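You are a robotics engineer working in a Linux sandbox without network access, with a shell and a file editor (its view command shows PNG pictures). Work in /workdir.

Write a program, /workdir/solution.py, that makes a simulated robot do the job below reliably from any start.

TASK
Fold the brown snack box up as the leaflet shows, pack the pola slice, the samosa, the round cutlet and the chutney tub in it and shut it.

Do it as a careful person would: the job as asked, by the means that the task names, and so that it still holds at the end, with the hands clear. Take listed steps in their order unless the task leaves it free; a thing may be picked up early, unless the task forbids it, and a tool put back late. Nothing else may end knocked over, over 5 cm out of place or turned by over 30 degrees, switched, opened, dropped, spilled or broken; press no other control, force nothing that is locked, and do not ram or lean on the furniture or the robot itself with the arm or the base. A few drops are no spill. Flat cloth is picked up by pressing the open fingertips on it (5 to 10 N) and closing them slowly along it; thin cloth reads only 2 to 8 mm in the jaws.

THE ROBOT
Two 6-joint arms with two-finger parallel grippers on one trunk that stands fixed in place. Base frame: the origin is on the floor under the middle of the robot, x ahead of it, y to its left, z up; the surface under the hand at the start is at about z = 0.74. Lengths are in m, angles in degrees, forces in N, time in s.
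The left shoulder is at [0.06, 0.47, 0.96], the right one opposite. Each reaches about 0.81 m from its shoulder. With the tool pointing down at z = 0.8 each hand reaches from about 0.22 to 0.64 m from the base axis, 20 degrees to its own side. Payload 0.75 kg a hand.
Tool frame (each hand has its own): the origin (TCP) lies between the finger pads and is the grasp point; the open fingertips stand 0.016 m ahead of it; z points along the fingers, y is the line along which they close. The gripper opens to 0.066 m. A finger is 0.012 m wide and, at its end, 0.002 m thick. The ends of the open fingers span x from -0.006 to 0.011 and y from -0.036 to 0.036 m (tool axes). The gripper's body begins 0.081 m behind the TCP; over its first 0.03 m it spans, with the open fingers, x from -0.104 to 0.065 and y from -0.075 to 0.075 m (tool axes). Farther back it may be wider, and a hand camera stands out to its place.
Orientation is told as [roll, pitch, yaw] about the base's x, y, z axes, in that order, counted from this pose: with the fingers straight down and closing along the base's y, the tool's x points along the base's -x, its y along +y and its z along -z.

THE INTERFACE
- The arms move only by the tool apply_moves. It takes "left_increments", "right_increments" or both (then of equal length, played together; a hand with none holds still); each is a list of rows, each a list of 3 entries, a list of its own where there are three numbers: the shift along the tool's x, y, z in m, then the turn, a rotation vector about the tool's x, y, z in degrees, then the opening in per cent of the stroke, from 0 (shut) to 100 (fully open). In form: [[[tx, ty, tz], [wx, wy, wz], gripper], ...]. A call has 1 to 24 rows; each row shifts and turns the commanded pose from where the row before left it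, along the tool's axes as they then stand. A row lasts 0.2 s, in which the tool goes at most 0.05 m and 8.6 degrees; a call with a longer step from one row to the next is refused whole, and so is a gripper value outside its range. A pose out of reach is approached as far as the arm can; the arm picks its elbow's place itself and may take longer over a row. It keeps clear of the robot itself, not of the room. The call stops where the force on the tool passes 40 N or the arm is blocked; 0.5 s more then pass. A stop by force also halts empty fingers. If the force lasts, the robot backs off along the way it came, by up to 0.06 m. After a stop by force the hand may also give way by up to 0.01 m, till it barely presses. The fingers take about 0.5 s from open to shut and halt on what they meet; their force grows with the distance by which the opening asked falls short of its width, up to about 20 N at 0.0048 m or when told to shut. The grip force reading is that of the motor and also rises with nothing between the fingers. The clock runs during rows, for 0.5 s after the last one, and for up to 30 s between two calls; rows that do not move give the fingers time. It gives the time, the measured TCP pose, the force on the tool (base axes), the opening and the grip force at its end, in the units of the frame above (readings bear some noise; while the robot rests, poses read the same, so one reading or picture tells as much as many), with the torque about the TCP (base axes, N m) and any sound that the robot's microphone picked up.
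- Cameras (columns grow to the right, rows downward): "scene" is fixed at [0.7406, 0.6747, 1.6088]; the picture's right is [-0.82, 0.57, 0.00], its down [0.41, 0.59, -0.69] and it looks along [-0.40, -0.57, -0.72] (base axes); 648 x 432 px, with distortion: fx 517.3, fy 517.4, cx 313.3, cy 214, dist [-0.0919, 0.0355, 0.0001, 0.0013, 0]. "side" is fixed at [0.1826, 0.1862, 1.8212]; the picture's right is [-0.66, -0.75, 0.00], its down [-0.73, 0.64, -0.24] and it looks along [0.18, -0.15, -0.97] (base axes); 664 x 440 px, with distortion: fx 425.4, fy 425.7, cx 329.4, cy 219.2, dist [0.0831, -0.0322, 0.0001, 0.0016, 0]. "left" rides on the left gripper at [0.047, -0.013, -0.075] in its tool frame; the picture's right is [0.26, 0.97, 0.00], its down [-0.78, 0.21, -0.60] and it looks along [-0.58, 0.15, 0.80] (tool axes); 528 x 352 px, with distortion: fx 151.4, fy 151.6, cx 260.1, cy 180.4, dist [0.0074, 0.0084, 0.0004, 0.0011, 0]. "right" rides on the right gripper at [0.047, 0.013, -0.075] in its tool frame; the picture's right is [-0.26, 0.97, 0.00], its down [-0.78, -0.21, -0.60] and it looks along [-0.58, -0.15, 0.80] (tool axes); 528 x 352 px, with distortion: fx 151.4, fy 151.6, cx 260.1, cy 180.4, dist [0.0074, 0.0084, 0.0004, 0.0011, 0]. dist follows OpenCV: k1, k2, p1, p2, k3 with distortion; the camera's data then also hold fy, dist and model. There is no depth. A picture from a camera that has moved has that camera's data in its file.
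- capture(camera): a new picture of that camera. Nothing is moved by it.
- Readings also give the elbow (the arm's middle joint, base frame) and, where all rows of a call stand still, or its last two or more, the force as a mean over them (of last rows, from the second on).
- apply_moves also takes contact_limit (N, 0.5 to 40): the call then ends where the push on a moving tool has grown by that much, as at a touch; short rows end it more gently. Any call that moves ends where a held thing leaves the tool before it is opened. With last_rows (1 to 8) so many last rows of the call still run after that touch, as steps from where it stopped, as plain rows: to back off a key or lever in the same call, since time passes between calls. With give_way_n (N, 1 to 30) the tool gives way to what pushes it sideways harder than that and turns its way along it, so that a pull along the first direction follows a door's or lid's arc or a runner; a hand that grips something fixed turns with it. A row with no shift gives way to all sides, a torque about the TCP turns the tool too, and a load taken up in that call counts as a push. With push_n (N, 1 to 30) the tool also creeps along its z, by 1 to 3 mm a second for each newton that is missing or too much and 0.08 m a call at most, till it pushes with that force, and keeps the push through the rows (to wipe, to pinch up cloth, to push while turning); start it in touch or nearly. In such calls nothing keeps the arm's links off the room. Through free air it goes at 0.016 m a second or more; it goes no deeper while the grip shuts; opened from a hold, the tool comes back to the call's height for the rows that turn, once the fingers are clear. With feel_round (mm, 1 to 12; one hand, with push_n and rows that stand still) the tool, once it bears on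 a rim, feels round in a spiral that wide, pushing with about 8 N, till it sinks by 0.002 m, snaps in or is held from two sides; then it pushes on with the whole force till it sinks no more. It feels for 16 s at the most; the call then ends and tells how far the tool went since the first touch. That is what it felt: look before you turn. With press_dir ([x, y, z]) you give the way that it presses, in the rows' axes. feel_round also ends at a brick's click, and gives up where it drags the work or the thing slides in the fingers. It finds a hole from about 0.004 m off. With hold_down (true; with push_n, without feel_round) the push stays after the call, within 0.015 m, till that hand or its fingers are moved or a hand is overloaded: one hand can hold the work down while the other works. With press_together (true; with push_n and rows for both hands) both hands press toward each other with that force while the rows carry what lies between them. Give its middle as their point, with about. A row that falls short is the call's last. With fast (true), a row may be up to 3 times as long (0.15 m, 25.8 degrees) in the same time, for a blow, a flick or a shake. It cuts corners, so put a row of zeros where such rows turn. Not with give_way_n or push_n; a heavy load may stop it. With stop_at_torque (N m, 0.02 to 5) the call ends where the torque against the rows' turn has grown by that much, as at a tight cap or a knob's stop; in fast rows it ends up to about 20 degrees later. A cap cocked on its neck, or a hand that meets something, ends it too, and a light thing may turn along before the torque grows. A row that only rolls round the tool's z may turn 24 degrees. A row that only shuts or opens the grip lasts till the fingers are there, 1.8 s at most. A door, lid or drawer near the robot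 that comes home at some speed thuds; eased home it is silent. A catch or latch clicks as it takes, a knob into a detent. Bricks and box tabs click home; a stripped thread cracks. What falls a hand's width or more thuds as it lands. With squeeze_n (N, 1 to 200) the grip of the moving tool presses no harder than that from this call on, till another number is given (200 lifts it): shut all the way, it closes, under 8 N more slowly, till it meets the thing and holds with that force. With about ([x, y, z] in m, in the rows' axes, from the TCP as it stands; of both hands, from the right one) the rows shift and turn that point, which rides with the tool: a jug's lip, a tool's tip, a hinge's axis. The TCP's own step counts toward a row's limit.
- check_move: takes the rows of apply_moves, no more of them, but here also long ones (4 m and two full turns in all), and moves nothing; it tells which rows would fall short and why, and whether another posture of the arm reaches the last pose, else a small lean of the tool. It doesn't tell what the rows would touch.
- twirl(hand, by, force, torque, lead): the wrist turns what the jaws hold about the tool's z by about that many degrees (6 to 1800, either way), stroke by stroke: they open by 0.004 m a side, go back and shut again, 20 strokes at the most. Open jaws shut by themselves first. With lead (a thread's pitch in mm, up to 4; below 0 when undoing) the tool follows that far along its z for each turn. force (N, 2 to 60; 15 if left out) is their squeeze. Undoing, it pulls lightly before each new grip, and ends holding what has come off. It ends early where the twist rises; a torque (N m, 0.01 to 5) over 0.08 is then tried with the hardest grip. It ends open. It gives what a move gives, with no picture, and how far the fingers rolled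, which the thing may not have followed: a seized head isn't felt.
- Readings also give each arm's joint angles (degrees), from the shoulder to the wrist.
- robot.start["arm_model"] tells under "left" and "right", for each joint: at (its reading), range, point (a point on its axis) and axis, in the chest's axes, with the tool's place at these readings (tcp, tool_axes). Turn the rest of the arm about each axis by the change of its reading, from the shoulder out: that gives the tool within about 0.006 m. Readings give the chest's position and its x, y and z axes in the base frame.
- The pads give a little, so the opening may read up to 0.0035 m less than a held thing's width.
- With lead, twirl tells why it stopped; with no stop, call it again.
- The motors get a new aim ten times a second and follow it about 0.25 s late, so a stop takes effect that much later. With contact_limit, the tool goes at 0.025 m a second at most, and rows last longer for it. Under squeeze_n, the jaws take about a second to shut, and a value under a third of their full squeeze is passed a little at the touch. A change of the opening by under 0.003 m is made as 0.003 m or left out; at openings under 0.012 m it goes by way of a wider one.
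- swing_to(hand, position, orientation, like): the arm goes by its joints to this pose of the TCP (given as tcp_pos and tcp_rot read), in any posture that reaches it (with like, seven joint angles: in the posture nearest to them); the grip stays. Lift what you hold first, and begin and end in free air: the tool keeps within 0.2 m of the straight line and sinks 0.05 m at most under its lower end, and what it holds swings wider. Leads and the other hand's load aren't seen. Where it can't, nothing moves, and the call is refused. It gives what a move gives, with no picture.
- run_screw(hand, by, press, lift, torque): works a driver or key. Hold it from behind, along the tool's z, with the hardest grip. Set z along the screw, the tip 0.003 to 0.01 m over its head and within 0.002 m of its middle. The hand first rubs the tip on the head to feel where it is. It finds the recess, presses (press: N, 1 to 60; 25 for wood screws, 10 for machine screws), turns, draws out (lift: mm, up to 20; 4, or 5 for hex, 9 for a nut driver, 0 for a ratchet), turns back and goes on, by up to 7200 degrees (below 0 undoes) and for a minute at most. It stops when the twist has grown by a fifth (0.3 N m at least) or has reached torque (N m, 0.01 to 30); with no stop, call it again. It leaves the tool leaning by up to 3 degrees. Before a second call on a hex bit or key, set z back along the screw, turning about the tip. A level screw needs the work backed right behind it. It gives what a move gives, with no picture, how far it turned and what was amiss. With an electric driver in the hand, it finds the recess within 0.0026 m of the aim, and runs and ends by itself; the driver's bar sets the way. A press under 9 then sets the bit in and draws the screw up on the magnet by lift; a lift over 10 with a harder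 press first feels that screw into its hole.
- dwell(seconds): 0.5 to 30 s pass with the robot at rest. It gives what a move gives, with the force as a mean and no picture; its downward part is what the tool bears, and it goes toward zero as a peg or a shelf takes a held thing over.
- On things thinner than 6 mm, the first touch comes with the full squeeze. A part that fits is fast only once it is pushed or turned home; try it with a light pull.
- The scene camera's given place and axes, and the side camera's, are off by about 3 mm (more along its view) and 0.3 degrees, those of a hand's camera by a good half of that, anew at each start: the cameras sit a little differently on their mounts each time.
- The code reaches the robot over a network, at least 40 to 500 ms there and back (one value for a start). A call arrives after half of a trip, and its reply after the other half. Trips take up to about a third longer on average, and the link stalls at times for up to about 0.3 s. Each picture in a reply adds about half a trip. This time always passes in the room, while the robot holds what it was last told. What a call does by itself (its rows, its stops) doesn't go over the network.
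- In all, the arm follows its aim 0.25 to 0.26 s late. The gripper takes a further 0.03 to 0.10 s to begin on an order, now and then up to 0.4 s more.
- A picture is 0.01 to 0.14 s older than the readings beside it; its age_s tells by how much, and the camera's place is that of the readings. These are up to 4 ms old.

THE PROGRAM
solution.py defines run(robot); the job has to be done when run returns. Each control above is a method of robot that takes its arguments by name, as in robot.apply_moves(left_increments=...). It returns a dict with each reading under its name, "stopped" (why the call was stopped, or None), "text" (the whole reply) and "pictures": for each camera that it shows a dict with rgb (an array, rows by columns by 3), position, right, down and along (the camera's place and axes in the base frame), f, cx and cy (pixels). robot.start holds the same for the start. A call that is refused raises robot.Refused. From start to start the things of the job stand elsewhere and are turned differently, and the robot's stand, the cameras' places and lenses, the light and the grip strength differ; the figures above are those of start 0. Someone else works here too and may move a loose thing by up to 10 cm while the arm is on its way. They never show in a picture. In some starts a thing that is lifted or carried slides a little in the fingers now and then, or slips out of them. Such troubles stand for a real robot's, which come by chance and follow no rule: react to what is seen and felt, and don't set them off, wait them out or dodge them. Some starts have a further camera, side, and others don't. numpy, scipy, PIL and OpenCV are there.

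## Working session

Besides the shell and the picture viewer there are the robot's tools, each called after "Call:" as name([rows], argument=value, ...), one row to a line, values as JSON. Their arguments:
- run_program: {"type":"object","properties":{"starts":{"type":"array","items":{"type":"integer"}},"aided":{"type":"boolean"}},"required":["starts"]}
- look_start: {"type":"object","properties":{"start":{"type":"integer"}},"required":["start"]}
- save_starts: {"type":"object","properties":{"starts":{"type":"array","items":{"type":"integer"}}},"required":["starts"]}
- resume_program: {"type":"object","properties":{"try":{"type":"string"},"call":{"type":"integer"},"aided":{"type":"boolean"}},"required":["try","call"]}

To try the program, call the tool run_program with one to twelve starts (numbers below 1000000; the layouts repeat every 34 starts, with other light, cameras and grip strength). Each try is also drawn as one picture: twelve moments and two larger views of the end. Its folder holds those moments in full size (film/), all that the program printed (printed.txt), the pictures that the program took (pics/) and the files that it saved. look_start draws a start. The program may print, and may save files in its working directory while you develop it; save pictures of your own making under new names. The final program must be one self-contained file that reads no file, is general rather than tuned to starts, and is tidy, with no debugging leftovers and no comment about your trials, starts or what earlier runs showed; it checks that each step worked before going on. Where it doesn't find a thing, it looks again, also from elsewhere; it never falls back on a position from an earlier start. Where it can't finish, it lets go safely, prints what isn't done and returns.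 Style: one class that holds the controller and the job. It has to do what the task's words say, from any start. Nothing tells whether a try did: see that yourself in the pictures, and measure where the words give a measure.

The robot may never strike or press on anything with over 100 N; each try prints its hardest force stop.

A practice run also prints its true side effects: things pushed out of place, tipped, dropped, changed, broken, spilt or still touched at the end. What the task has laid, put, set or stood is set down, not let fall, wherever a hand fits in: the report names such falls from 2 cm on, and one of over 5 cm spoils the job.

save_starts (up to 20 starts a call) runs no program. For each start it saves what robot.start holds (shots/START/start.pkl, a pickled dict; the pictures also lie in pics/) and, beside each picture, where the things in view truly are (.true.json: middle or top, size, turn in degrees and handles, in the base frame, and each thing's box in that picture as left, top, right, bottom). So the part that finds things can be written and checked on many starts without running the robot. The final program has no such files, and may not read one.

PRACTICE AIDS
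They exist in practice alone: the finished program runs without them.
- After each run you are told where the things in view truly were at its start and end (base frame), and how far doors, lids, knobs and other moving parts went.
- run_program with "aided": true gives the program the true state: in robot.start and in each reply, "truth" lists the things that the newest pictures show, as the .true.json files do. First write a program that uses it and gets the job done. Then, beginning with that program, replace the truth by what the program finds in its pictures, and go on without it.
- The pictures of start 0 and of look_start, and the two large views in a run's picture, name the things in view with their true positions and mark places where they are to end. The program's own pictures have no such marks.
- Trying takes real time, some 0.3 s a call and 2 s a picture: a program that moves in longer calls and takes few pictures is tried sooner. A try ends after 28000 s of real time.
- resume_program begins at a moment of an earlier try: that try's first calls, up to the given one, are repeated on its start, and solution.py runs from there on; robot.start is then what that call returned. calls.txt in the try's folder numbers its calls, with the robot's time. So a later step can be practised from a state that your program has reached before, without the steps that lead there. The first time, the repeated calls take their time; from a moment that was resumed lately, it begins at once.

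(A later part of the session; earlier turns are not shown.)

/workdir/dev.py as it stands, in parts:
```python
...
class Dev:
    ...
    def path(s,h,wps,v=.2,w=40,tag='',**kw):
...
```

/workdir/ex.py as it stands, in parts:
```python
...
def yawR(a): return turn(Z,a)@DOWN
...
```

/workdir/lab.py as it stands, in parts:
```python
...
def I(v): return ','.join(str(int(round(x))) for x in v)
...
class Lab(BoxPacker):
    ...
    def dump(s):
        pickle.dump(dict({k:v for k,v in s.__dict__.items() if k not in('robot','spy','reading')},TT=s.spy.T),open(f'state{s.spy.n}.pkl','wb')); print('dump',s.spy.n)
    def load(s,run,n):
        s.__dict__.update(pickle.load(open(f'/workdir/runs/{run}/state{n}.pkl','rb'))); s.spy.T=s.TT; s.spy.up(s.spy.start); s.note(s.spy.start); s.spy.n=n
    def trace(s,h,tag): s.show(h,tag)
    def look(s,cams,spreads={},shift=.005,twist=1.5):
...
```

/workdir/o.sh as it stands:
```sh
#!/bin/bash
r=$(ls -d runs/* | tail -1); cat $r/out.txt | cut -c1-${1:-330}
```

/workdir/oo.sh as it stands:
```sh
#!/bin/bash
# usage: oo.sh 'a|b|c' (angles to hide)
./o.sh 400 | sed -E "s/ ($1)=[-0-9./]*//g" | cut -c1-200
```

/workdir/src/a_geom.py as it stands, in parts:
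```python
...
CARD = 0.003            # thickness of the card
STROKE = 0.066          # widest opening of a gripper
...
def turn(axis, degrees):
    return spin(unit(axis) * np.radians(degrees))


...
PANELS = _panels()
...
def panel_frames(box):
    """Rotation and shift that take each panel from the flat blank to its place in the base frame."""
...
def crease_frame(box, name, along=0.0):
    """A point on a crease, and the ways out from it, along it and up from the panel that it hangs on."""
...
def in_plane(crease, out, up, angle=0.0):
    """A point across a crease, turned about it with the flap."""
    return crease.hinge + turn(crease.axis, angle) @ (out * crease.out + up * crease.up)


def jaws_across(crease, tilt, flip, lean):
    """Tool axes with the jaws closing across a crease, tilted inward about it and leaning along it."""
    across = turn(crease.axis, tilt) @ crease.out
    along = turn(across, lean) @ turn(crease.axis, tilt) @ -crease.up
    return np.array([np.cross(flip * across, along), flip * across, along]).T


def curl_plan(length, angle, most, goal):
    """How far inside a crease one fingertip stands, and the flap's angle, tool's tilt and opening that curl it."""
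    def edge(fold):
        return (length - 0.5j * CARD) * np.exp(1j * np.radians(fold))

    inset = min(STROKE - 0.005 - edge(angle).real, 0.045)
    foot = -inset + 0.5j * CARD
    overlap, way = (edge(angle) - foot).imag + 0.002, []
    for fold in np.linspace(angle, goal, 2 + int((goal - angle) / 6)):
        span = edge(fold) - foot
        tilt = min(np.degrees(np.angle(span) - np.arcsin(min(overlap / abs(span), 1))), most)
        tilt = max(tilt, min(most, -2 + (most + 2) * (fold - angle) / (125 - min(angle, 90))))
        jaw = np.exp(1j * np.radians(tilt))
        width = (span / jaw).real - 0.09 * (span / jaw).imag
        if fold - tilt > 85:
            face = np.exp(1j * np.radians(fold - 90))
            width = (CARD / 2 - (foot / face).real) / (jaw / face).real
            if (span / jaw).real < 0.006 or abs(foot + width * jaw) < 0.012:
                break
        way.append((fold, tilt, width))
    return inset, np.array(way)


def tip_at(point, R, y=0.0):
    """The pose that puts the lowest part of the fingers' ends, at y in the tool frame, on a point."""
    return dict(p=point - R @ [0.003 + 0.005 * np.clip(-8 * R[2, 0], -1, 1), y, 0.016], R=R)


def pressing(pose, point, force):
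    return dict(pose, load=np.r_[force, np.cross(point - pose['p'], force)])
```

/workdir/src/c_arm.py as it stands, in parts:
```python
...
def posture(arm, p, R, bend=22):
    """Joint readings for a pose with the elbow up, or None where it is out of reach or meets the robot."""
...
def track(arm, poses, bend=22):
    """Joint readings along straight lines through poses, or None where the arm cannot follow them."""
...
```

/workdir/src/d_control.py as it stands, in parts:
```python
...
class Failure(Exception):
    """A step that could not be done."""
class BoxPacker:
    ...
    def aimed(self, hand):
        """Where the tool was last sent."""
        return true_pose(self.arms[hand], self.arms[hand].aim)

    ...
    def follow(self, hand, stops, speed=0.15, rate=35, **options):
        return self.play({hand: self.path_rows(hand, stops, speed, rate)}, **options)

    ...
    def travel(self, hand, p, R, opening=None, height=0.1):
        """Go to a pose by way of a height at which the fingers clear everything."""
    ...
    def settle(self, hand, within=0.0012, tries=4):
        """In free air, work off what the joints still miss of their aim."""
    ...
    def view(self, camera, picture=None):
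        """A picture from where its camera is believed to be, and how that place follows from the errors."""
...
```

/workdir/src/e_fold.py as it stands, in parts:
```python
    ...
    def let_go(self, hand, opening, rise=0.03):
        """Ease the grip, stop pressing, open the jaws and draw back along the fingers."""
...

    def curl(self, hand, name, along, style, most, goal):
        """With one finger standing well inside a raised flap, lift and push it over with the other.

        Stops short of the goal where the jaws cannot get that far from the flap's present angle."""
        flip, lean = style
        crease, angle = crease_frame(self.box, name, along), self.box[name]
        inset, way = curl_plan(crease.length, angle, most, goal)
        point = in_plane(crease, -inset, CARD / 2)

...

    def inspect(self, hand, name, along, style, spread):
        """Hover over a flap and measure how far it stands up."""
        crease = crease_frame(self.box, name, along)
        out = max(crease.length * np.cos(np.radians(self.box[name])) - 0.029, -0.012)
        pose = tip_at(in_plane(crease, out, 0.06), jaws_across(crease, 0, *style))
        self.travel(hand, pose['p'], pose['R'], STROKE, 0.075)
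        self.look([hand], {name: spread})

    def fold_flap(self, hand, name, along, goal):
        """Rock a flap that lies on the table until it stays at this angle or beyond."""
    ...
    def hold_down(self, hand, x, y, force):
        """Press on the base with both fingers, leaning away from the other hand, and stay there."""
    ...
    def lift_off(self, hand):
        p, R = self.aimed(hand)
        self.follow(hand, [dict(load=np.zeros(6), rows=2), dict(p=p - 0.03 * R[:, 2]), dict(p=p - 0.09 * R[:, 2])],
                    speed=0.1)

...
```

```bash
cd /workdir; python3 - <<'E'
import re
s=open('src/e_fold.py').read()
old=s[s.index("    def curl(self"):s.index("    def inspect(self")]
new='''    def curl(self, hand, name, along, goal):
        """With one finger standing well inside a raised flap, lift and push it over with the other.

        Stops short of the goal where the jaws cannot get that far from the flap's present angle."""
        crease, angle = crease_frame(self.box, name, along), self.box[name]

        def pose(flip, lean, tilt, opening, force=0.0, grip=0.0):
            return dict(pressing(tip_at(point, jaws_across(crease, tilt, flip, lean), -flip * opening / 2), point,
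                                 -force * Z), opening=opening - grip)

        for most in (33, 28, 23, 18):
            inset, way = curl_plan(crease.length, angle, most, goal)
            point = in_plane(crease, -inset, CARD / 2)
            style = self.style(hand, lambda *style: [pose(*style, -2, STROKE), pose(*style, *way[len(way) // 2, 1:]),
                                                     pose(*style, *way[-1, 1:])])
            if style:
                break
        else:
            raise Failure(f'the {name} is out of reach')
        start, force = pose(*style, -2, STROKE), 26 if angle < 40 else 20
        self.travel(hand, start['p'] + 0.006 * Z, start['R'], STROKE, 0.08)
        self.settle(hand)
        self.follow(hand, [start, dict(pose(*style, -2, STROKE, force), rows=3)], speed=0.03, squeeze_n=16)
        self.trace(hand, f'anchor {inset * 1000:.0f} {style} {most}')
        for part in np.array_split(way, 4):
            self.follow(hand, [pose(*style, tilt, width, np.interp(fold, [60, 100], [force, 20]),
                                    np.interp(fold, [50, 90], [0.004, 0.0025])) for fold, tilt, width in part], rate=25)
            self.trace(hand, f'curl {I(part[-1] * [1, 1, 1000])}')
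        self.follow(hand, [dict(rows=14)])
        self.trace(hand, 'dwell')
        _, tilt, width = way[-1]
        self.follow(hand, [pose(*style, tilt + t * (10 - tilt), width + t * (STROKE - width), 12)
                           for t in np.linspace(0, 1, 9)[1:]], squeeze_n=200)
        p, R = self.aimed(hand)
        self.follow(hand, [dict(load=np.zeros(6)), dict(p=p + 0.01 * Z), dict(p=p + 0.055 * Z)], speed=0.08)
        self.trace(hand, 'off')

'''
s=s.replace(old,new)
open('src/e_fold.py','w').write(s)
E
cat > solution.py <<'E'
import sys; sys.path.insert(0,'/workdir')
from ex import *
def run(robot):
    s=Lab(robot,'048_start3',480); h='left'
    s.fold_flap(h,'tuck',0,20); s.dump()
    for i in range(2):
        s.curl(h,'tuck',0,160); s.look([h]); s.dump()
    s.curl(h,'near wing',0,150); s.look([h]); s.dump()
E
```

```text
(no output)
```

Call:
resume_program(try="048_start3", call=480, aided=true)

```text
start 3: the program crashed; ended at 1049 s after 65 calls; force stops 3, the hardest at 46 N; side effects: snack box is still touched; picture: runs/049_start3/film.png
truly, at the start (base frame, m): brown snack box middle [0.351, 0.113, 0.741], turned 0.0 degrees; pola slice middle [0.344, -0.199, 0.761], turned 71.0 degrees; brown snack box inside top [0.351, 0.115, 0.743], turned 0.0 degrees; samosa middle [0.422, -0.225, 0.759], turned 71.0 degrees; round cutlet middle [0.502, -0.253, 0.759], turned -109.0 degrees; chutney tub middle [0.58, -0.28, 0.761], turned 71.0 degrees; brown snack box front wall middle [0.35, -0.012, 0.741], turned to -0.0 degrees (shut 90.0, open 0.0); brown snack box wall top middle [0.35, -0.04, 0.741], turned to -0.0 degrees (shut 90.0, open 0.0); brown snack box left side middle [0.23, 0.114, 0.741], turned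 to 0.0 degrees (shut 90.0, open 0.0); brown snack box right side middle [0.471, 0.113, 0.741], turned to 0.0 degrees (shut 90.0, open 0.0); brown snack box inner wall middle [0.35, -0.067, 0.741], turned to 0.0 degrees (shut 90.0, open 0.0); brown snack box left front ear middle [0.23, -0.013, 0.741], turned to -0.0 degrees (shut 90.0, open 0.0); brown snack box right front ear middle [0.471, -0.015, 0.741], turned to -0.0 degrees (shut 90.0, open 0.0); brown snack box back wall middle [0.351, 0.239, 0.741], turned to -0.0 degrees (shut 90.0, open 0.0); small white board middle [0.462, -0.239, 0.745], turned 71.0 degrees; brown snack box left back ear middle [0.231, 0.239, 0.741], turned to 0.0 degrees (shut 90.0, open 0.0)
truly, at the end (base frame, m): brown snack box middle [0.392, 0.097, 0.741], turned 5.0 degrees; pola slice middle [0.344, -0.199, 0.761], turned 71.0 degrees; brown snack box inside top [0.392, 0.099, 0.743], turned 5.0 degrees; samosa middle [0.422, -0.225, 0.759], turned 71.0 degrees; round cutlet middle [0.502, -0.253, 0.759], turned -109.0 degrees; chutney tub middle [0.58, -0.28, 0.761], turned 71.0 degrees; brown snack box lid flap middle [0.361, 0.44, 0.761], turned to 85.7 degrees (shut 90.0, open 0.0); brown snack box inner wall middle [0.401, 0.003, 0.767], turned to 100.4 degrees (shut 90.0, open 0.0); brown snack box front wall middle [0.401, -0.004, 0.766], turned to 89.5 degrees (shut 90.0, open 0.0); brown snack box wall top middle [0.401, -0.001, 0.79], turned to 78.6 degrees (shut 90.0, open 0.0); brown snack box left side middle [0.295, 0.088, 0.766], turned to 89.0 degrees (shut 90.0, open 0.0); brown snack box right side middle [0.489, 0.106, 0.766], turned to 88.6 degrees (shut 90.0, open 0.0); brown snack box lid middle [0.369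, 0.342, 0.741], turned to -0.0 degrees (shut 90.0, open 0.0); brown snack box left back ear middle [0.312, 0.196, 0.766], turned to 74.7 degrees (shut 90.0, open 0.0); brown snack box right back ear middle [0.453, 0.208, 0.766], turned to 75.7 degrees (shut 90.0, open 0.0); brown snack box back wall middle [0.38, 0.222, 0.741], turned to 0.0 degrees (shut 90.0, open 0.0)
truly, parts that move: brown snack box front wall turns from 90 (shut) to 0 (open) degrees: -0 at the start, -0 to 89.5 on the way, 89.5 at the end; brown snack box wall top turns from 90 (shut) to 0 (open) degrees: -0 at the start, -0 to 78.7 on the way, 78.6 at the end; brown snack box left side turns from 90 (shut) to 0 (open) degrees: 0 at the start, 0 to 89.1 on the way, 89 at the end; brown snack box right side turns from 90 (shut) to 0 (open) degrees: 0 at the start, 0 to 88.6 on the way, 88.6 at the end; brown snack box inner wall turns from 90 (shut) to 0 (open) degrees: 0 at the start, 0 to 100.4 on the way, 100.4 at the end; brown snack box left front ear turns from 90 (shut) to 0 (open) degrees: -0 at the start, -0 to -0 on the way, -0 at the end; brown snack box right front ear turns from 90 (shut) to 0 (open) degrees: -0 at the start, -0 to 89.6 on the way, 89.6 at the end; brown snack box back wall turns from 90 (shut) to 0 (open) degrees: -0 at the start, -0.1 to -0 on the way, 0 at the end
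Traceback (most recent call last):
  File "solution.py", line 7, in run
    s.curl(h,'tuck',0,160); s.look([h]); s.dump()
    ~~~~~~^^^^^^^^^^^^^^^^
  File "<string>", line 852, in curl
  File "<string>", line 766, in style
  File "<string>", line 852, in <lambda>
IndexError: too many indices for array: array is 1-dimensional, but 2 were indexed
```

```bash
cd /workdir; ./oo.sh 'front|top|inner|ns|fs|nfe|ffe|nbe|fbe'
```

```text
482 fit53 72 0.97 d [5.8 0.6] 0.2 tuck=-2/0 nw=65/65 fw=72/71
487 touch l 1,361,18 e -2,-2,0 F -2,0,21 o 45.5 13 T[0.387, 0.118] 6 nw=64.5 fw=70.7
   !! 488 apply_moves stopped in row 3 (left hand): the force on the tool passed its limit at 40 N (the readings are from after the stop); the commanded pose is now the measured one []
488 pinch l 1,362,18 e 0,0,0 F -1,0,-1 o 48.4 0 T[0.388, 0.117] 6 nw=64.5 fw=70.7
491 off -2 l 7,363,43 e 0,0,0 F 0,0,0 o 65.6 0 T[0.388, 0.117] 6 nw=64.5 fw=70.7
493 fit54 70 0.92 d [3.6 1. ] 0.1 tuck=-5/0 nw=65/64 fw=71/71
   scan tuck -4.0 31.0 21.0 true 0.2
   off tuck -4.701737835536345 0.2
498 touch l 2,361,18 e -1,-2,0 F -1,1,16 o 45.4 10 T[0.388, 0.118] 6 nw=64.5 fw=70.7
   !! 499 apply_moves stopped in row 3 (left hand): the force on the tool passed its limit at 40 N (the readings are from after the stop); the commanded pose is now the measured one []
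499 pinch l 2,360,18 e 0,0,0 F 0,-1,-1 o 49.9 0 T[0.388, 0.114] 6 nw=64.5 fw=70.7
502 off 0 l 7,362,43 e 0,0,0 F 0,1,0 o 65.9 0 T[0.388, 0.114] 6 nw=64.5 fw=70.7
504 fit55 71 0.91 d [3.9 0.5] -0.1 tuck=-5/0 nw=65/64 fw=70/71
   scan tuck -2.0 31.0 21.0 true 0.3
   off tuck -4.546774509088258 0.3
510 touch l 6,363,18 e 3,-1,1 F -3,1,13 o 44.8 10 T[0.387, 0.116] 6 nw=64.5 fw=70.7
511 pinch l 6,363,18 e 3,0,0 F -3,1,36 o 44.6 13 T[0.387, 0.116] 6 nw=64.5 fw=70.7
512 rock 8 l 6,360,22 e 3,-3,0 F -2,-2,30 o 44.0 16 T[0.387, 0.116] 6 tuck=12.7 nw=64.5 fw=70.7
513 rock 20 l 6,356,26 e 3,-2,0 F -2,0,32 o 43.3 12 T[0.387, 0.116] 6 tuck=24.9 nw=64.5 fw=70.7
514 rock 31 l 6,355,28 e 3,2,0 F 1,5,30 o 36.8 11 T[0.387, 0.116] 6 tuck=33.5 nw=64.5 fw=70.7
515 rock 42 l 6,350,29 e 3,4,1 F 0,7,36 o 36.7 16 T[0.387, 0.116] 6 tuck=44.4 nw=64.5 fw=70.7
   !! 516 apply_moves stopped in row 1 (left hand): the force on the tool passed its limit at 46 N (the readings are from after the stop); the commanded pose is now the measured one []
519 off 45 l 10,335,49 e 0,0,0 F 0,-1,0 o 66.0 0 T[0.389, 0.109] 5 tuck=17.4 nw=64.5 fw=70.7
521 fit56 58 0.92 d [ 5.7 -0.2] 0.6 tuck=18/17 nw=64/64 fw=71/71
   scan tuck 16.0 32.0 28.0 true 17.4
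524 touch l 5,362,18 e 2,-1,1 F -2,0,13 o 41.8 6 T[0.389, 0.11] 5 tuck=17.5 nw=64.5 fw=70.7
525 pinch l 5,362,18 e 2,-1,1 F -3,-1,26 o 41.6 13 T[0.389, 0.111] 5 tuck=17.6 nw=64.5 fw=70.7
526 rock 8 l 5,361,22 e 2,0,0 F -1,0,17 o 35.5 12 T[0.389, 0.11] 5 tuck=29.9 nw=64.5 fw=70.6
527 rock 20 l 5,357,25 e 2,3,1 F -2,3,19 o 35.0 14 T[0.389, 0.11] 5 tuck=41.4 nw=64.5 fw=70.6
528 rock 31 l 5,352,27 e 2,3,1 F -1,3,17 o 34.7 12 T[0.389, 0.11] 5 tuck=52.7 nw=64.5 fw=70.6
529 rock 42 l 5,347,28 e 2,3,1 F -1,4,16 o 34.1 12 T[0.389, 0.11] 5 tuck=64.7 nw=64.5 fw=70.6
531 off 63 l 4,329,44 e 1,-2,2 F -1,0,-2 o 63.8 0 T[0.392, 0.101] 5 tuck=32.9 nw=64.5 fw=70.6
533 fit57 56 0.95 d [4.3 0.2] 0.4 tuck=35/33 nw=64/64 fw=72/71
   scan tuck 34.0 31.0 15.0 true 32.9
dump 533
537 anchor 27 (1, 0) 33 l 2,350,18 e -1,1,0 F -1,1,33 o 63.6 0 T[0.392, 0.101] 5 tuck=32.9 nw=64.5 fw=70.6
538 curl 59,11,53 l 2,340,24 e -1,1,0 F -6,3,32 o 49.4 0 T[0.392, 0.101] 5 tuck=60.0 nw=64.5 fw=70.6
539 curl 88,25,41 l 2,329,26 e -1,1,0 F -6,2,27 o 37.4 0 T[0.392, 0.101] 5 tuck=90.9 nw=64.4 fw=70.6
540 curl 118,33,25 l 2,319,23 e -1,1,0 F -4,2,26 o 21.5 0 T[0.392, 0.101] 5 tuck=122.2 nw=64.4 fw=70.6
541 curl 148,33,16 l 2,316,21 e -1,2,0 F -3,3,27 o 13.1 0 T[0.392, 0.101] 5 tuck=149.5 nw=64.4 fw=70.6
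542 dwell l 2,316,21 e -1,2,0 F -3,3,28 o 12.8 0 T[0.392, 0.101] 5 tuck=150.6 nw=64.4 fw=70.6
544 off l 3,347,80 e 0,1,0 F 0,0,-4 o 66.0 0 T[0.392, 0.097] 5 tuck=85.7 nw=64.4 fw=70.6
545 fit58 49 0.92 d [4.9 0.9] 0.4 tuck=89/86 nw=64/64 fw=71/71
dump 545
```

```bash
cd /workdir; python3 - <<'E'
s=open('src/a_geom.py').read()
old=s[s.index("    for fold in np.linspace(angle, goal, 2 + int((goal - angle) / 6)):"):s.index("    return inset, np.array(way)")]
new='''    for fold in np.linspace(angle, goal, 2 + int((goal - angle) / 6)):
        span = edge(fold) - foot
        tilt = np.degrees(np.angle(span) - np.arcsin(min(overlap / abs(span), 1)))
        tilt = min(most, max(tilt, np.interp(fold, [min(angle, 55), 110], [-2, most])))
        jaw = np.exp(1j * np.radians(tilt))
        width = (span / jaw).real - 0.09 * (span / jaw).imag
        if fold - tilt > 85:
            face = np.exp(1j * np.radians(fold - 90))
            width = (CARD / 2 - (foot / face).real) / (jaw / face).real
            if way and ((span / jaw).real < 0.005 or abs(foot + width * jaw) < 0.012):
                break
        way.append((fold, tilt, width))
'''
s=s.replace(old,new); open('src/a_geom.py','w').write(s)
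s=open('src/e_fold.py').read()
s=s.replace("[pose(*style, -2, STROKE), pose(*style, *way[len(way) // 2, 1:]),","[pose(*style, way[0, 1], STROKE), pose(*style, *way[len(way) // 2, 1:]),")
s=s.replace("start, force = pose(*style, -2, STROKE), 26","start, force = pose(*style, way[0, 1], STROKE), 26")
s=s.replace("dict(pose(*style, -2, STROKE, force), rows=3)","dict(pose(*style, way[0, 1], STROKE, force), rows=3)")
s=s.replace("tilt + t * (10 - tilt)","tilt + t * (20 - tilt)")
open('src/e_fold.py','w').write(s)
open('src/f_lid.py','w').write('''
    def raise_lid(self, hand, name, goal=90, over=0):
        """Take a wing by its faces and pull the back wall and the lid up with it."""
        side = np.sign(PANELS[name]['out'][0])

        def grip(back, lid, flip, lean, height=0.02, pull=0.0):
            box = dict(self.box, back=back, lid=lid)
            crease = crease_frame(box, name, side * 0.01)
            point = in_plane(crease, height, 0, self.box[name])
            R = turn(self.box['R'][:, 0], 0.55 * (back + lid) + lean) @ jaws_across(
                crease_frame(dict(box, back=0, lid=0), name), max(self.box[name], 80) - 90, flip, 0)
            return pressing(tip_at(point, R), point, pull * panel_frames(box)['lid'][0][:, 1])

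        start = self.box['back']
        way = [(back, 0) for back in np.linspace(start, goal, 13)[1:]] + [(goal, lid) for lid in np.arange(8, over, 8)]
        style = self.style(hand, lambda *style: [grip(*fold, *style) for fold in [(start, 0)] + way[3::4] + way[-1:]],
                           (0, 8, -8))
        if style is None:
            raise Failure('the lid is out of reach')
        self.travel(hand, **{key: grip(start, 0, *style, 0.06)[key] for key in 'pR'}, opening=0.04, height=0.08)
        self.follow(hand, [grip(start, 0, *style), dict(opening=0, rows=7)], speed=0.08, squeeze_n=7)
        self.trace(hand, f'grip {style}')
        for part in np.array_split(way, 4):
            self.follow(hand, [grip(*fold, *style, pull=1.0) for fold in part], speed=0.08)
            self.trace(hand, f'raise {part[-1]}')
        self.follow(hand, [dict(rows=14)])
        self.robot.capture(camera='scene')
        self.trace(hand, 'dwell')
        self.follow(hand, [grip(back, 0.5 * way[-1][1], *style) for back in np.linspace(goal, 45, 7)[1:]], speed=0.08)
        self.trace(hand, 'back')
        self.let_go(hand, 0.04, 0.04)
        self.trace(hand, 'off')
''')
E
cat > t11.py <<'E'
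import glob
exec(''.join(open(f).read() for f in sorted(glob.glob('/workdir/src/[a-y]_*.py'))))
np.set_printoptions(precision=1,suppress=True,linewidth=220)
for L,a,m in ((.04,86,33),(.04,64,33),(.04,33,33),(.0475,60,28),(.0475,15,33)):
    i,w=curl_plan(L,a,m,172); print(L,a,m,round(i*1e3)); print((w*[1,1,1e3]).T)
E
python3 t11.py
cat > solution.py <<'E'
import sys; sys.path.insert(0,'/workdir')
from ex import *
def run(robot):
    s=Lab(robot,'049_start3',545); h='left'
    s.curl(h,'tuck',0,168); s.look([h]); s.dump()
    s.lift_off('right'); s.hold_down('right',0,-0.03,18); s.dump()
    s.raise_lid(h,'far wing'); s.look([h,'scene']); s.dump()
E
```

```text
0.04 86 33 45
[[ 86.   91.7  97.5 103.2 108.9 114.7 120.4 126.1 131.9 137.6 143.3 149.1 154.8 160.5 166.3 172. ]
 [ 17.7  21.4  25.   28.7  32.3  33.   33.   33.   33.   33.   33.   33.   33.   33.   33.   33. ]
 [ 56.7  54.5  52.1  49.5  46.8  43.   39.6  37.   34.4  31.8  29.   26.   22.7  19.   14.7   9.6]]
0.04 64 33 42
[[ 64.   69.7  75.4  81.1  86.7  92.4  98.1 103.8 109.5 115.2 120.8 126.5 132.2 137.9 143.6 149.3 154.9 160.6 166.3 172. ]
 [  3.7   7.3  11.   14.6  18.2  21.8  25.4  29.   32.7  33.   33.   33.   33.   33.   33.   33.   33.   33.   33.   33. ]
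 [ 60.4  59.   57.4  55.6  53.6  51.4  49.1  46.6  43.9  40.1  36.9  34.5  32.1  29.6  27.   24.2  21.2  17.7  13.8   9. ]]
0.04 33 33 27
[[ 33.   38.8  44.6  50.4  56.2  62.   67.8  73.5  79.3  85.1  90.9  96.7 102.5 108.3 114.1 119.9 125.7 131.5 137.2 143.  148.8]
 [ -1.9   1.3   4.5   7.6  10.7  13.8  16.8  19.7  22.6  25.4  28.1  30.7  33.   33.   33.   33.   33.   33.   33.   33.   33. ]
 [ 58.4  57.4  56.1  54.7  53.1  51.4  49.5  47.5  45.3  43.   40.5  37.9  35.   31.1  27.1  23.9  22.3  20.7  19.1  17.4  15.6]]
0.0475 60 28 36
[[ 60.   65.9  71.8  77.7  83.6  89.5  95.4 101.3 107.2 113.1 118.9 124.8 130.7 136.6 142.5 148.4]
 [  0.7   3.9   7.2  10.4  13.6  16.8  20.   23.2  26.4  28.   28.   28.   28.   28.   28.   28. ]
 [ 58.1  56.1  53.9  51.6  49.2  46.6  43.9  41.   38.   34.1  32.2  30.4  28.5  26.5  24.4  22.1]]
0.0475 15 33 15
[[ 15.   20.8  26.6  32.4  38.3  44.1  49.9  55.7  61.5  67.3  73.1  79.   84.8  90.6  96.4 102.2 108.  113.9]
 [ -1.9   2.5   6.9  11.3  15.8  20.2  24.7  29.2  33.   33.   33.   33.   33.   33.   33.   33.   33.   33. ]
 [ 59.6  59.2  58.6  58.   57.2  56.3  55.4  54.3  52.9  50.1  47.   43.5  39.7  35.6  31.2  26.7  22.   17.2]]
```

Call:
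resume_program(try="049_start3", call=545, aided=true)

```text
start 3: the program crashed; ended at 1074 s after 15 calls; force stops 3, the hardest at 46 N; side effects: snack box is still touched; picture: runs/050_start3/film.png
truly, at the start (base frame, m): brown snack box middle [0.351, 0.113, 0.741], turned 0.0 degrees; pola slice middle [0.344, -0.199, 0.761], turned 71.0 degrees; brown snack box inside top [0.351, 0.115, 0.743], turned 0.0 degrees; samosa middle [0.422, -0.225, 0.759], turned 71.0 degrees; round cutlet middle [0.502, -0.253, 0.759], turned -109.0 degrees; chutney tub middle [0.58, -0.28, 0.761], turned 71.0 degrees; brown snack box front wall middle [0.35, -0.012, 0.741], turned to -0.0 degrees (shut 90.0, open 0.0); brown snack box wall top middle [0.35, -0.04, 0.741], turned to -0.0 degrees (shut 90.0, open 0.0); brown snack box left side middle [0.23, 0.114, 0.741], turned to 0.0 degrees (shut 90.0, open 0.0); brown snack box right side middle [0.471, 0.113, 0.741], turned to 0.0 degrees (shut 90.0, open 0.0); brown snack box inner wall middle [0.35, -0.067, 0.741], turned to 0.0 degrees (shut 90.0, open 0.0); brown snack box left front ear middle [0.23, -0.013, 0.741], turned to -0.0 degrees (shut 90.0, open 0.0); brown snack box right front ear middle [0.471, -0.015, 0.741], turned to -0.0 degrees (shut 90.0, open 0.0); brown snack box back wall middle [0.351, 0.239, 0.741], turned to -0.0 degrees (shut 90.0, open 0.0); small white board middle [0.462, -0.239, 0.745], turned 71.0 degrees; brown snack box left back ear middle [0.231, 0.239, 0.741], turned to 0.0 degrees (shut 90.0, open 0.0)
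truly, at the end (base frame, m): brown snack box middle [0.393, 0.096, 0.741], turned 5.0 degrees; pola slice middle [0.344, -0.199, 0.761], turned 71.0 degrees; brown snack box inside top [0.392, 0.098, 0.743], turned 5.0 degrees; samosa middle [0.422, -0.225, 0.759], turned 71.0 degrees; round cutlet middle [0.502, -0.253, 0.759], turned -109.0 degrees; chutney tub middle [0.58, -0.28, 0.761], turned 71.0 degrees; brown snack box inner wall middle [0.401, 0.002, 0.767], turned to 100.4 degrees (shut 90.0, open 0.0); brown snack box front wall middle [0.402, -0.005, 0.766], turned to 89.5 degrees (shut 90.0, open 0.0); brown snack box lid flap middle [0.361, 0.434, 0.761], turned to 98.8 degrees (shut 90.0, open 0.0); brown snack box wall top middle [0.402, -0.002, 0.79], turned to 78.6 degrees (shut 90.0, open 0.0); brown snack box left side middle [0.296, 0.087, 0.766], turned to 89.0 degrees (shut 90.0, open 0.0); brown snack box right side middle [0.489, 0.105, 0.766], turned to 88.6 degrees (shut 90.0, open 0.0); brown snack box lid middle [0.37, 0.341, 0.741], turned to -0.0 degrees (shut 90.0, open 0.0); brown snack box right lid wing middle [0.468, 0.353, 0.759], turned to 70.6 degrees (shut 90.0, open 0.0); brown snack box left lid wing middle [0.27, 0.335, 0.759], turned to 64.4 degrees (shut 90.0, open 0.0); brown snack box left back ear middle [0.312, 0.194, 0.766], turned to 74.7 degrees (shut 90.0, open 0.0)
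truly, parts that move: brown snack box front wall turns from 90 (shut) to 0 (open) degrees: -0 at the start, -0 to 89.5 on the way, 89.5 at the end; brown snack box wall top turns from 90 (shut) to 0 (open) degrees: -0 at the start, -0 to 78.6 on the way, 78.6 at the end; brown snack box left side turns from 90 (shut) to 0 (open) degrees: 0 at the start, 0 to 89.1 on the way, 89 at the end; brown snack box right side turns from 90 (shut) to 0 (open) degrees: 0 at the start, 0 to 88.6 on the way, 88.6 at the end; brown snack box inner wall turns from 90 (shut) to 0 (open) degrees: 0 at the start, 0 to 100.4 on the way, 100.4 at the end; brown snack box left front ear turns from 90 (shut) to 0 (open) degrees: -0 at the start, -0 to -0 on the way, -0 at the end; brown snack box right front ear turns from 90 (shut) to 0 (open) degrees: -0 at the start, -0 to 89.6 on the way, 89.6 at the end; brown snack box back wall turns from 90 (shut) to 0 (open) degrees: -0 at the start, -0 to -0 on the way, -0 at the end
Traceback (most recent call last):
  File "solution.py", line 7, in run
    s.raise_lid(h,'far wing'); s.look([h,'scene']); s.dump()
    ~~~~~~~~~~~^^^^^^^^^^^^^^
  File "<string>", line 1079, in raise_lid
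lab.Failure: the lid is out of reach
```

```bash
cd /workdir; ./oo.sh 'front|top|inner|ns|fs|nfe|ffe'
```

```text
547 anchor 45 (1, 0) 33 l 2,324,30 e -1,0,1 F -1,1,31 o 64.2 0 T[0.392, 0.097] 5 tuck=85.7 nbe=74.7 fbe=75.7 nw=64.4 fw=70.6
548 curl 106,30,48 l 2,312,29 e -1,1,0 F -4,3,26 o 44.6 0 T[0.392, 0.099] 5 tuck=110.1 nbe=74.7 fbe=75.7 nw=64.4 fw=70.6
549 curl 129,33,36 l 2,307,27 e -1,2,1 F -4,3,27 o 34.4 0 T[0.392, 0.099] 5 tuck=128.5 nbe=74.7 fbe=75.7 nw=64.4 fw=70.6
550 curl 151,33,25 l 2,303,24 e -1,3,1 F -3,4,26 o 23.6 0 T[0.392, 0.099] 5 tuck=149.8 nbe=74.7 fbe=75.7 nw=64.4 fw=70.6
551 curl 168,33,13 l 2,299,21 e -1,3,1 F -3,6,28 o 10.8 0 T[0.392, 0.099] 5 tuck=168.5 nbe=74.7 fbe=75.7 nw=64.4 fw=70.6
552 dwell l 2,298,20 e -1,3,0 F -2,3,24 o 8.8 0 T[0.392, 0.099] 5 tuck=170.7 nbe=74.7 fbe=75.7 nw=64.4 fw=70.6
554 off l 3,325,85 e 0,1,1 F 0,0,-3 o 65.6 0 T[0.392, 0.096] 5 tuck=98.8 nbe=74.7 fbe=75.7 nw=64.4 fw=70.6
555 fit59 54 0.93 d [4.7 0.6] 0.4 tuck=100/99 nbe=75/75 nw=64/64 fbe=76/76 fw=72/71
dump 555
560 hold r 1,-37,17 e 1,0,-1 F -1,-2,22 o 39.8 1 T[0.393, 0.096] 5 tuck=98.8 nbe=74.7 fbe=75.7 nw=64.4 fw=70.6
dump 560
```

```bash
cd /workdir; cat > off.py <<'E'
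from lab import *
class Off(Lab):
    def __init__(s,run,n):
        s.__dict__.update(pickle.load(open(f'/workdir/runs/{run}/state{n}.pkl','rb')))
E
cat > t11.py <<'E'
from off import *
s=Off('050_start3',560); arm=s.arms['left']
print(np.degrees(arm.limits))
for name in ('near wing','far wing'):
  side=np.sign(PANELS[name]['out'][0])
  for k in (0,.25,.4,.55):
    for flip in (1,-1):
      out=[]
      for back in (0,30,60,90):
            box = dict(s.box, back=back, lid=0)
            crease = crease_frame(box, name, side * 0.01)
            point = in_plane(crease, .02, 0, s.box[name])
            R = turn(s.box['R'][:, 0], k*back) @ jaws_across(crease_frame(dict(box, back=0, lid=0), name), 0, flip, 0)
            P=tip_at(point,R); q=posture(arm,P['p'],P['R'],5)
            out.append('-' if q is None else I(np.degrees(q)))
      print(name,k,flip,out,P['p'])
E
python3 t11.py
```

```text
[[-175.  175.]
 [-104.   70.]
 [   2.  178.]
 [-175.  175.]
 [-105.  126.]
 [-175.  175.]]
near wing 0 1 ['32,12,141,2,30,126', '37,2,135,2,46,131', '44,2,123,1,57,138', '51,11,109,1,63,145'] [0.2884 0.1732 0.896 ]
near wing 0 -1 ['34,12,140,2,30,-53', '38,2,134,1,46,-48', '45,3,122,1,58,-41', '52,12,108,1,63,-34'] [0.289  0.1673 0.896 ]
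near wing 0.25 1 ['32,12,141,2,30,126', '40,4,131,-5,52,139', '50,9,114,-8,71,148', '57,23,92,-9,87,154'] [0.2886 0.1715 0.8978]
near wing 0.25 -1 ['34,12,140,2,30,-53', '41,5,130,-5,53,-41', '50,10,113,-8,72,-32', '57,24,91,-9,87,-26'] [0.2891 0.166  0.8955]
near wing 0.4 1 ['32,12,141,2,30,126', '42,6,129,-8,56,143', '52,15,108,-11,80,151', '59,32,82,-13,101,155'] [0.289  0.1673 0.8976]
near wing 0.4 -1 ['34,12,140,2,30,-53', '43,7,128,-8,57,-37', '53,16,107,-11,80,-28', '60,33,81,-13,101,-25'] [0.2894 0.1625 0.8941]
near wing 0.55 1 ['32,12,141,2,30,126', '44,9,126,-11,61,146', '55,20,103,-14,89,154', '61,41,72,-17,115,155'] [0.2894 0.1633 0.8965]
near wing 0.55 -1 ['34,12,140,2,30,-53', '45,10,125,-11,61,-34', '55,21,102,-14,89,-26', '61,43,70,-17,115,-25'] [0.2897 0.1594 0.8919]
far wing 0 1 ['17,33,100,1,50,-70', '20,27,94,1,61,-66', '26,28,83,1,71,-60', '33,36,68,1,78,-53'] [0.487  0.1849 0.896 ]
far wing 0 -1 ['16,33,100,2,49,110', '19,27,95,2,60,113', '26,28,84,1,70,119', '32,35,69,1,78,126'] [0.4865 0.1909 0.896 ]
far wing 0.25 1 ['17,33,100,1,50,-70', '23,29,91,-6,66,-60', '31,34,74,-11,83,-52', '39,50,45,-15,103,-48'] [0.4872 0.1837 0.8955]
far wing 0.25 -1 ['16,33,100,2,49,110', '22,28,92,-6,65,119', '31,33,75,-11,83,127', '39,49,47,-15,102,132'] [0.4866 0.1892 0.8978]
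far wing 0.4 1 ['17,33,100,1,50,-70', '24,31,89,-10,69,-57', '34,39,68,-17,91,-49', '-'] [0.4875 0.1802 0.8941]
far wing 0.4 -1 ['16,33,100,2,49,110', '24,30,90,-10,69,123', '33,38,69,-17,91,130', '-'] [0.487  0.185  0.8976]
far wing 0.55 1 ['17,33,100,1,50,-70', '26,32,87,-13,73,-54', '36,44,61,-23,100,-48', '-'] [0.4878 0.1771 0.8919]
far wing 0.55 -1 ['16,33,100,2,49,110', '26,32,88,-13,72,126', '36,43,62,-23,99,132', '-'] [0.4874 0.181  0.8965]
```

```bash
cd /workdir; cat > solution.py <<'E'
import sys; sys.path.insert(0,'/workdir')
from ex import *
def run(robot):
    s=Lab(robot,'050_start3',560); h='left'
    s.raise_lid(h,'near wing'); s.look([h,'scene']); s.dump()
E
```

```text
(no output)
```

Call:
resume_program(try="050_start3", call=560, aided=true)

```text
start 3: the program crashed; ended at 1074 s after 0 calls; force stops 0; side effects: snack box is still touched; picture: runs/051_start3/film.png
truly, at the start (base frame, m): brown snack box middle [0.351, 0.113, 0.741], turned 0.0 degrees; pola slice middle [0.344, -0.199, 0.761], turned 71.0 degrees; brown snack box inside top [0.351, 0.115, 0.743], turned 0.0 degrees; samosa middle [0.422, -0.225, 0.759], turned 71.0 degrees; round cutlet middle [0.502, -0.253, 0.759], turned -109.0 degrees; chutney tub middle [0.58, -0.28, 0.761], turned 71.0 degrees; brown snack box front wall middle [0.35, -0.012, 0.741], turned to -0.0 degrees (shut 90.0, open 0.0); brown snack box wall top middle [0.35, -0.04, 0.741], turned to -0.0 degrees (shut 90.0, open 0.0); brown snack box left side middle [0.23, 0.114, 0.741], turned to 0.0 degrees (shut 90.0, open 0.0); brown snack box right side middle [0.471, 0.113, 0.741], turned to 0.0 degrees (shut 90.0, open 0.0); brown snack box inner wall middle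 [0.35, -0.067, 0.741], turned to 0.0 degrees (shut 90.0, open 0.0); brown snack box left front ear middle [0.23, -0.013, 0.741], turned to -0.0 degrees (shut 90.0, open 0.0); brown snack box right front ear middle [0.471, -0.015, 0.741], turned to -0.0 degrees (shut 90.0, open 0.0); brown snack box back wall middle [0.351, 0.239, 0.741], turned to -0.0 degrees (shut 90.0, open 0.0); small white board middle [0.462, -0.239, 0.745], turned 71.0 degrees; brown snack box left back ear middle [0.231, 0.239, 0.741], turned to 0.0 degrees (shut 90.0, open 0.0)
truly, at the end (base frame, m): brown snack box middle [0.393, 0.096, 0.741], turned 5.0 degrees; pola slice middle [0.344, -0.199, 0.761], turned 71.0 degrees; brown snack box inside top [0.392, 0.098, 0.743], turned 5.0 degrees; samosa middle [0.422, -0.225, 0.759], turned 71.0 degrees; round cutlet middle [0.502, -0.253, 0.759], turned -109.0 degrees; chutney tub middle [0.58, -0.28, 0.761], turned 71.0 degrees; brown snack box inner wall middle [0.401, 0.002, 0.767], turned to 100.4 degrees (shut 90.0, open 0.0); brown snack box front wall middle [0.402, -0.005, 0.766], turned to 89.5 degrees (shut 90.0, open 0.0); brown snack box lid flap middle [0.361, 0.434, 0.761], turned to 98.8 degrees (shut 90.0, open 0.0); brown snack box wall top middle [0.402, -0.002, 0.79], turned to 78.6 degrees (shut 90.0, open 0.0); brown snack box left side middle [0.296, 0.087, 0.766], turned to 89.0 degrees (shut 90.0, open 0.0); brown snack box right side middle [0.489, 0.105, 0.766], turned to 88.6 degrees (shut 90.0, open 0.0); brown snack box lid middle [0.37, 0.341, 0.741], turned to -0.0 degrees (shut 90.0, open 0.0); brown snack box right lid wing middle [0.468, 0.353, 0.759], turned to 70.6 degrees (shut 90.0, open 0.0); brown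 snack box left lid wing middle [0.27, 0.335, 0.759], turned to 64.4 degrees (shut 90.0, open 0.0); brown snack box left back ear middle [0.312, 0.194, 0.766], turned to 74.7 degrees (shut 90.0, open 0.0)
truly, parts that move: brown snack box front wall turns from 90 (shut) to 0 (open) degrees: -0 at the start, -0 to 89.5 on the way, 89.5 at the end; brown snack box wall top turns from 90 (shut) to 0 (open) degrees: -0 at the start, -0 to 78.6 on the way, 78.6 at the end; brown snack box left side turns from 90 (shut) to 0 (open) degrees: 0 at the start, 0 to 89 on the way, 89 at the end; brown snack box right side turns from 90 (shut) to 0 (open) degrees: 0 at the start, 0 to 88.6 on the way, 88.6 at the end; brown snack box inner wall turns from 90 (shut) to 0 (open) degrees: 0 at the start, 0 to 100.4 on the way, 100.4 at the end; brown snack box left front ear turns from 90 (shut) to 0 (open) degrees: -0 at the start, -0 to -0 on the way, -0 at the end; brown snack box right front ear turns from 90 (shut) to 0 (open) degrees: -0 at the start, -0 to -0 on the way, -0 at the end; brown snack box back wall turns from 90 (shut) to 0 (open) degrees: -0 at the start, -0 to -0 on the way, -0 at the end
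Traceback (most recent call last):
  File "solution.py", line 5, in run
    s.raise_lid(h,'near wing'); s.look([h,'scene']); s.dump()
    ~~~~~~~~~~~^^^^^^^^^^^^^^^
  File "<string>", line 1079, in raise_lid
lab.Failure: the lid is out of reach
```

```bash
cd /workdir; ./oo.sh 'front|top|inner|ns|fs|nfe|ffe'; ls runs/051*/ runs/051*/pics | tail -30
```

```text
runs/051_start3/:
calls.txt
film
film.png
out.txt
printed.txt
solution.pyls: cannot access 'runs/051*/pics': No such file or directory
```

```bash
cd /workdir; cat > t11.py <<'E'
from off import *
s=Off('050_start3',560); arm=s.arms['left']
name='near wing'
side=np.sign(PANELS[name]['out'][0])
for tilt in (0,-10):
  for flip in (1,-1):
    Ps=[]
    for back in (0,30,60,90):
            box = dict(s.box, back=back, lid=0)
            crease = crease_frame(box, name, side * 0.01)
            point = in_plane(crease, .02, 0, s.box[name])
            R = turn(s.box['R'][:, 0], .55*back) @ jaws_across(crease_frame(dict(box, back=0, lid=0), name), tilt, flip, 0)
            P=tip_at(point,R); q=posture(arm,P['p'],P['R'],22); Ps.append(P)
            print(tilt,flip,back,'-' if q is None else I(np.degrees(q)),(P['p']+HAND@R.T).min(0))
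    print(track(arm,Ps) is None)
E
python3 t11.py
```

```text
0 1 0 32,12,141,2,30,126 [0.1972 0.2606 0.8565]
0 1 30 44,9,126,-11,61,146 [0.202  0.2046 0.9032]
0 1 60 55,20,103,-14,89,154 [0.2101 0.1214 0.9208]
0 1 90 61,41,72,-17,115,155 [0.2192 0.0335 0.8997]
False
0 -1 0 34,12,140,2,30,-53 [0.1968 0.2168 0.8565]
0 -1 30 45,10,125,-11,61,-34 [0.2016 0.1626 0.8904]
0 -1 60 55,21,102,-14,89,-26 [0.2097 0.0848 0.8963]
0 -1 90 61,43,70,-17,115,-25 [0.219  0.0053 0.8654]
False
-10 1 0 - [0.1764 0.2586 0.842 ]
-10 1 30 50,6,131,-21,55,157 [0.1816 0.2051 0.8951]
-10 1 60 59,18,108,-21,84,159 [0.19   0.124  0.9137]
-10 1 90 65,39,77,-24,110,156 [0.1995 0.0351 0.8942]
True
-10 -1 0 - [0.176  0.2147 0.842 ]
-10 -1 30 51,7,130,-21,55,-22 [0.1812 0.1625 0.884 ]
-10 -1 60 60,19,107,-21,84,-21 [0.1897 0.0865 0.8907]
-10 -1 90 65,40,76,-24,110,-24 [0.1992 0.0064 0.8611]
True
```

```bash
cd /workdir; sed -i "s/max(self.box\[name\], 80) - 90, flip, 0)/0, flip, 0)/; s/point = in_plane(crease, height, 0, self.box\[name\])/point = in_plane(crease, 0.003, height)/" src/f_lid.py; sed -i 's/opening=0.04, height=0.08)/opening=0.055, height=0.08)/; s/self.let_go(hand, 0.04, 0.04)/self.let_go(hand, 0.05, 0.04)/' src/f_lid.py; grep -n "0.055\|in_plane" src/f_lid.py
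```

```text
9:            point = in_plane(crease, 0.003, height)
20:        self.travel(hand, **{key: grip(start, 0, *style, 0.06)[key] for key in 'pR'}, opening=0.055, height=0.08)
```

Call:
resume_program(try="050_start3", call=560, aided=true)

```text
start 3: the program ran to its end; ended at 1104 s after 13 calls; force stops 0; side effects: snack box is still touched; picture: runs/052_start3/film.png
truly, at the start (base frame, m): brown snack box middle [0.351, 0.113, 0.741], turned 0.0 degrees; pola slice middle [0.344, -0.199, 0.761], turned 71.0 degrees; brown snack box inside top [0.351, 0.115, 0.743], turned 0.0 degrees; samosa middle [0.422, -0.225, 0.759], turned 71.0 degrees; round cutlet middle [0.502, -0.253, 0.759], turned -109.0 degrees; chutney tub middle [0.58, -0.28, 0.761], turned 71.0 degrees; brown snack box front wall middle [0.35, -0.012, 0.741], turned to -0.0 degrees (shut 90.0, open 0.0); brown snack box wall top middle [0.35, -0.04, 0.741], turned to -0.0 degrees (shut 90.0, open 0.0); brown snack box left side middle [0.23, 0.114, 0.741], turned to 0.0 degrees (shut 90.0, open 0.0); brown snack box right side middle [0.471, 0.113, 0.741], turned to 0.0 degrees (shut 90.0, open 0.0); brown snack box inner wall middle [0.35, -0.067, 0.741], turned to 0.0 degrees (shut 90.0, open 0.0); brown snack box left front ear middle [0.23, -0.013, 0.741], turned to -0.0 degrees (shut 90.0, open 0.0); brown snack box right front ear middle [0.471, -0.015, 0.741], turned to -0.0 degrees (shut 90.0, open 0.0); brown snack box back wall middle [0.351, 0.239, 0.741], turned to -0.0 degrees (shut 90.0, open 0.0); small white board middle [0.462, -0.239, 0.745], turned 71.0 degrees; brown snack box left back ear middle [0.231, 0.239, 0.741], turned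 to 0.0 degrees (shut 90.0, open 0.0)
truly, at the end (base frame, m): brown snack box middle [0.392, 0.097, 0.741], turned 6.0 degrees; pola slice middle [0.344, -0.199, 0.761], turned 71.0 degrees; brown snack box inside top [0.392, 0.099, 0.743], turned 6.0 degrees; round cutlet middle [0.502, -0.253, 0.759], turned -109.0 degrees; chutney tub middle [0.58, -0.28, 0.761], turned 71.0 degrees; brown snack box inner wall middle [0.402, 0.003, 0.767], turned to 102.2 degrees (shut 90.0, open 0.0); brown snack box front wall middle [0.403, -0.004, 0.766], turned to 89.6 degrees (shut 90.0, open 0.0); brown snack box left lid wing middle [0.271, 0.282, 0.849], turned to 64.8 degrees (shut 90.0, open 0.0); brown snack box wall top middle [0.403, -0.001, 0.79], turned to 76.7 degrees (shut 90.0, open 0.0); brown snack box left front ear middle [0.335, -0.008, 0.766], turned to 89.9 degrees (shut 90.0, open 0.0); brown snack box left side middle [0.296, 0.087, 0.766], turned to 88.5 degrees (shut 90.0, open 0.0); brown snack box right side middle [0.489, 0.108, 0.766], turned to 88.4 degrees (shut 90.0, open 0.0); brown snack box lid middle [0.37, 0.304, 0.836], turned to 23.7 degrees (shut 90.0, open 0.0); brown snack box lid flap middle [0.365, 0.349, 0.92], turned to 98.8 degrees (shut 90.0, open 0.0); brown snack box left back ear middle [0.311, 0.191, 0.766], turned to 80.8 degrees (shut 90.0, open 0.0); brown snack box right back ear middle [0.451, 0.207, 0.766], turned to 80.8 degrees (shut 90.0, open 0.0)
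truly, parts that move: brown snack box front wall turns from 90 (shut) to 0 (open) degrees: -0 at the start, -0 to 89.6 on the way, 89.6 at the end; brown snack box wall top turns from 90 (shut) to 0 (open) degrees: -0 at the start, -0 to 78.6 on the way, 76.7 at the end; brown snack box left side turns from 90 (shut) to 0 (open) degrees: 0 at the start, 0 to 89 on the way, 88.5 at the end; brown snack box right side turns from 90 (shut) to 0 (open) degrees: 0 at the start, 0 to 88.6 on the way, 88.4 at the end; brown snack box inner wall turns from 90 (shut) to 0 (open) degrees: 0 at the start, 0 to 102.2 on the way, 102.2 at the end; brown snack box left front ear turns from 90 (shut) to 0 (open) degrees: -0 at the start, -0 to 89.9 on the way, 89.9 at the end; brown snack box right front ear turns from 90 (shut) to 0 (open) degrees: -0 at the start, -0 to -0 on the way, -0 at the end; brown snack box back wall turns from 90 (shut) to 0 (open) degrees: -0 at the start, -0 to 68.5 on the way, 25.9 at the end
```

```bash
cd /workdir; ./oo.sh 'front|top|inner|ns|fs|nfe|ffe'; ls runs/052*/pics | tail -30
```

```text
562 grip (-1, 0) l -97,238,35 e -2,1,-3 F 1,-1,1 o 6.1 7 T[0.393, 0.096] 5 tuck=98.8 nbe=74.7 fbe=75.7 nw=76.0 fw=70.6
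563 raise [22.5  0. ] l -94,216,88 e 1,-4,-2 F 0,-2,-6 o 2.6 9 T[0.392, 0.097] 6 tilt1 back=16.1 lid=8.4 tuck=98.8 nbe=75.2 fbe=75.8 nw=86.5 fw=70.6
564 raise [45.  0.] l -94,182,124 e 1,2,-5 F -1,3,-6 o 2.8 8 T[0.392, 0.097] 6 tilt3 back=18.4 lid=28.3 tuck=98.8 nbe=76.2 fbe=76.5 nw=87.3 fw=70.6
565 raise [67.5  0. ] l -93,133,145 e 2,5,-6 F -2,7,-7 o 2.6 9 T[0.392, 0.097] 6 tilt5 back=20.6 lid=51.6 tuck=98.8 nbe=77.4 fbe=77.6 nw=87.6 fw=70.6
566 raise [90.  0.] l -91,77,144 e 4,6,-7 F -4,14,-8 o 2.6 8 T[0.393, 0.097] 6 tilt8 back=25.0 lid=75.1 tuck=98.8 nbe=79.3 fbe=79.3 nw=89.2 fw=70.6
568 dwell l -94,71,146 e 1,0,-6 F -2,7,-5 o 2.8 6 T[0.392, 0.097] 6 back=68.5 lid=28.3 tuck=98.8 nbe=87.6 fbe=87.6 nw=87.9 fw=70.6
569 back l -96,178,129 e -1,-3,0 F 2,-6,-3 o 2.8 6 T[0.392, 0.097] 6 back=28.6 lid=23.4 tuck=98.8 nbe=81.7 fbe=81.7 nw=86.6 fw=70.6
571 off l -95,163,165 e 0,-1,-1 F 0,0,-2 o 49.9 0 T[0.392, 0.097] 6 back=25.9 lid=23.7 tuck=98.8 nbe=80.8 fbe=80.8 nw=64.8 fw=70.6
573 fit60 227 0.82 d [4.8 2. ] 0.2 back=25/26 lid=25/24 tuck=100/99 nbe=80/81 nw=64/65 fbe=82/81 fw=76/71
   off near front ear 84.43536460561864 89.9
   off far wing 75.86085856319988 70.6
dump 573
649_scene.json
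649_scene.png
653_left.json
653_left.png
654_scene.json
654_scene.png
```

```bash
cd /workdir; cat > solution.py <<'E'
import sys; sys.path.insert(0,'/workdir')
from ex import *
def run(robot):
    s=Lab(robot,'052_start3',573); h='right'
    s.lift_off(h)
    s.travel('left',np.array([.25,.5,1.0]),yawR(0),STROKE,.25)
    out=[]
    for p,a in (((.36,-.2,.86),-20),((.5,-.25,.86),-20),((.42,-.225,.81),-20),((.56,-.28,.81),-20)):
        s.travel(h,np.array(p),yawR(a),STROKE,.12); out.append(s.view(h))
    out.append(s.view('scene')); out.append(s.view('side'))
    pickle.dump(out,open('views.pkl','wb')); s.dump()
    print([t for t in s.spy.T.values() if 'now' not in t])
E
python3 - <<'E'
import json
for t in json.load(open('/workdir/shots/3/pics/000_scene.true.json'))['things']:
    if 'box' not in t['name']: print(t)
E
```

```text
{'name': 'pola slice', 'centre': [0.344, -0.199, 0.761], 'size': [0.079, 0.048, 0.022], 'yaw': 71.0, 'tilt': 0, 'foot_top_z': [0.75, 0.772], 'box': [354, 314, 391, 359]}
{'name': 'samosa', 'centre': [0.422, -0.225, 0.759], 'size': [0.05, 0.045, 0.019], 'yaw': 71.0, 'tilt': 0, 'foot_top_z': [0.75, 0.769], 'box': [402, 300, 431, 325]}
{'name': 'round cutlet', 'centre': [0.502, -0.253, 0.759], 'size': [0.05, 0.05, 0.019], 'yaw': -109.0, 'tilt': 0, 'foot_top_z': [0.75, 0.769], 'box': [435, 280, 464, 307]}
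{'name': 'chutney tub', 'centre': [0.58, -0.28, 0.761], 'size': [0.047, 0.047, 0.023], 'yaw': 71.0, 'tilt': 0, 'foot_top_z': [0.75, 0.773]}
{'name': 'small white board', 'centre': [0.462, -0.239, 0.745], 'size': [0.11, 0.34, 0.01], 'yaw': 71.0, 'tilt': 0, 'foot_top_z': [0.74, 0.75], 'box': [339, 263, 470, 379]}
```

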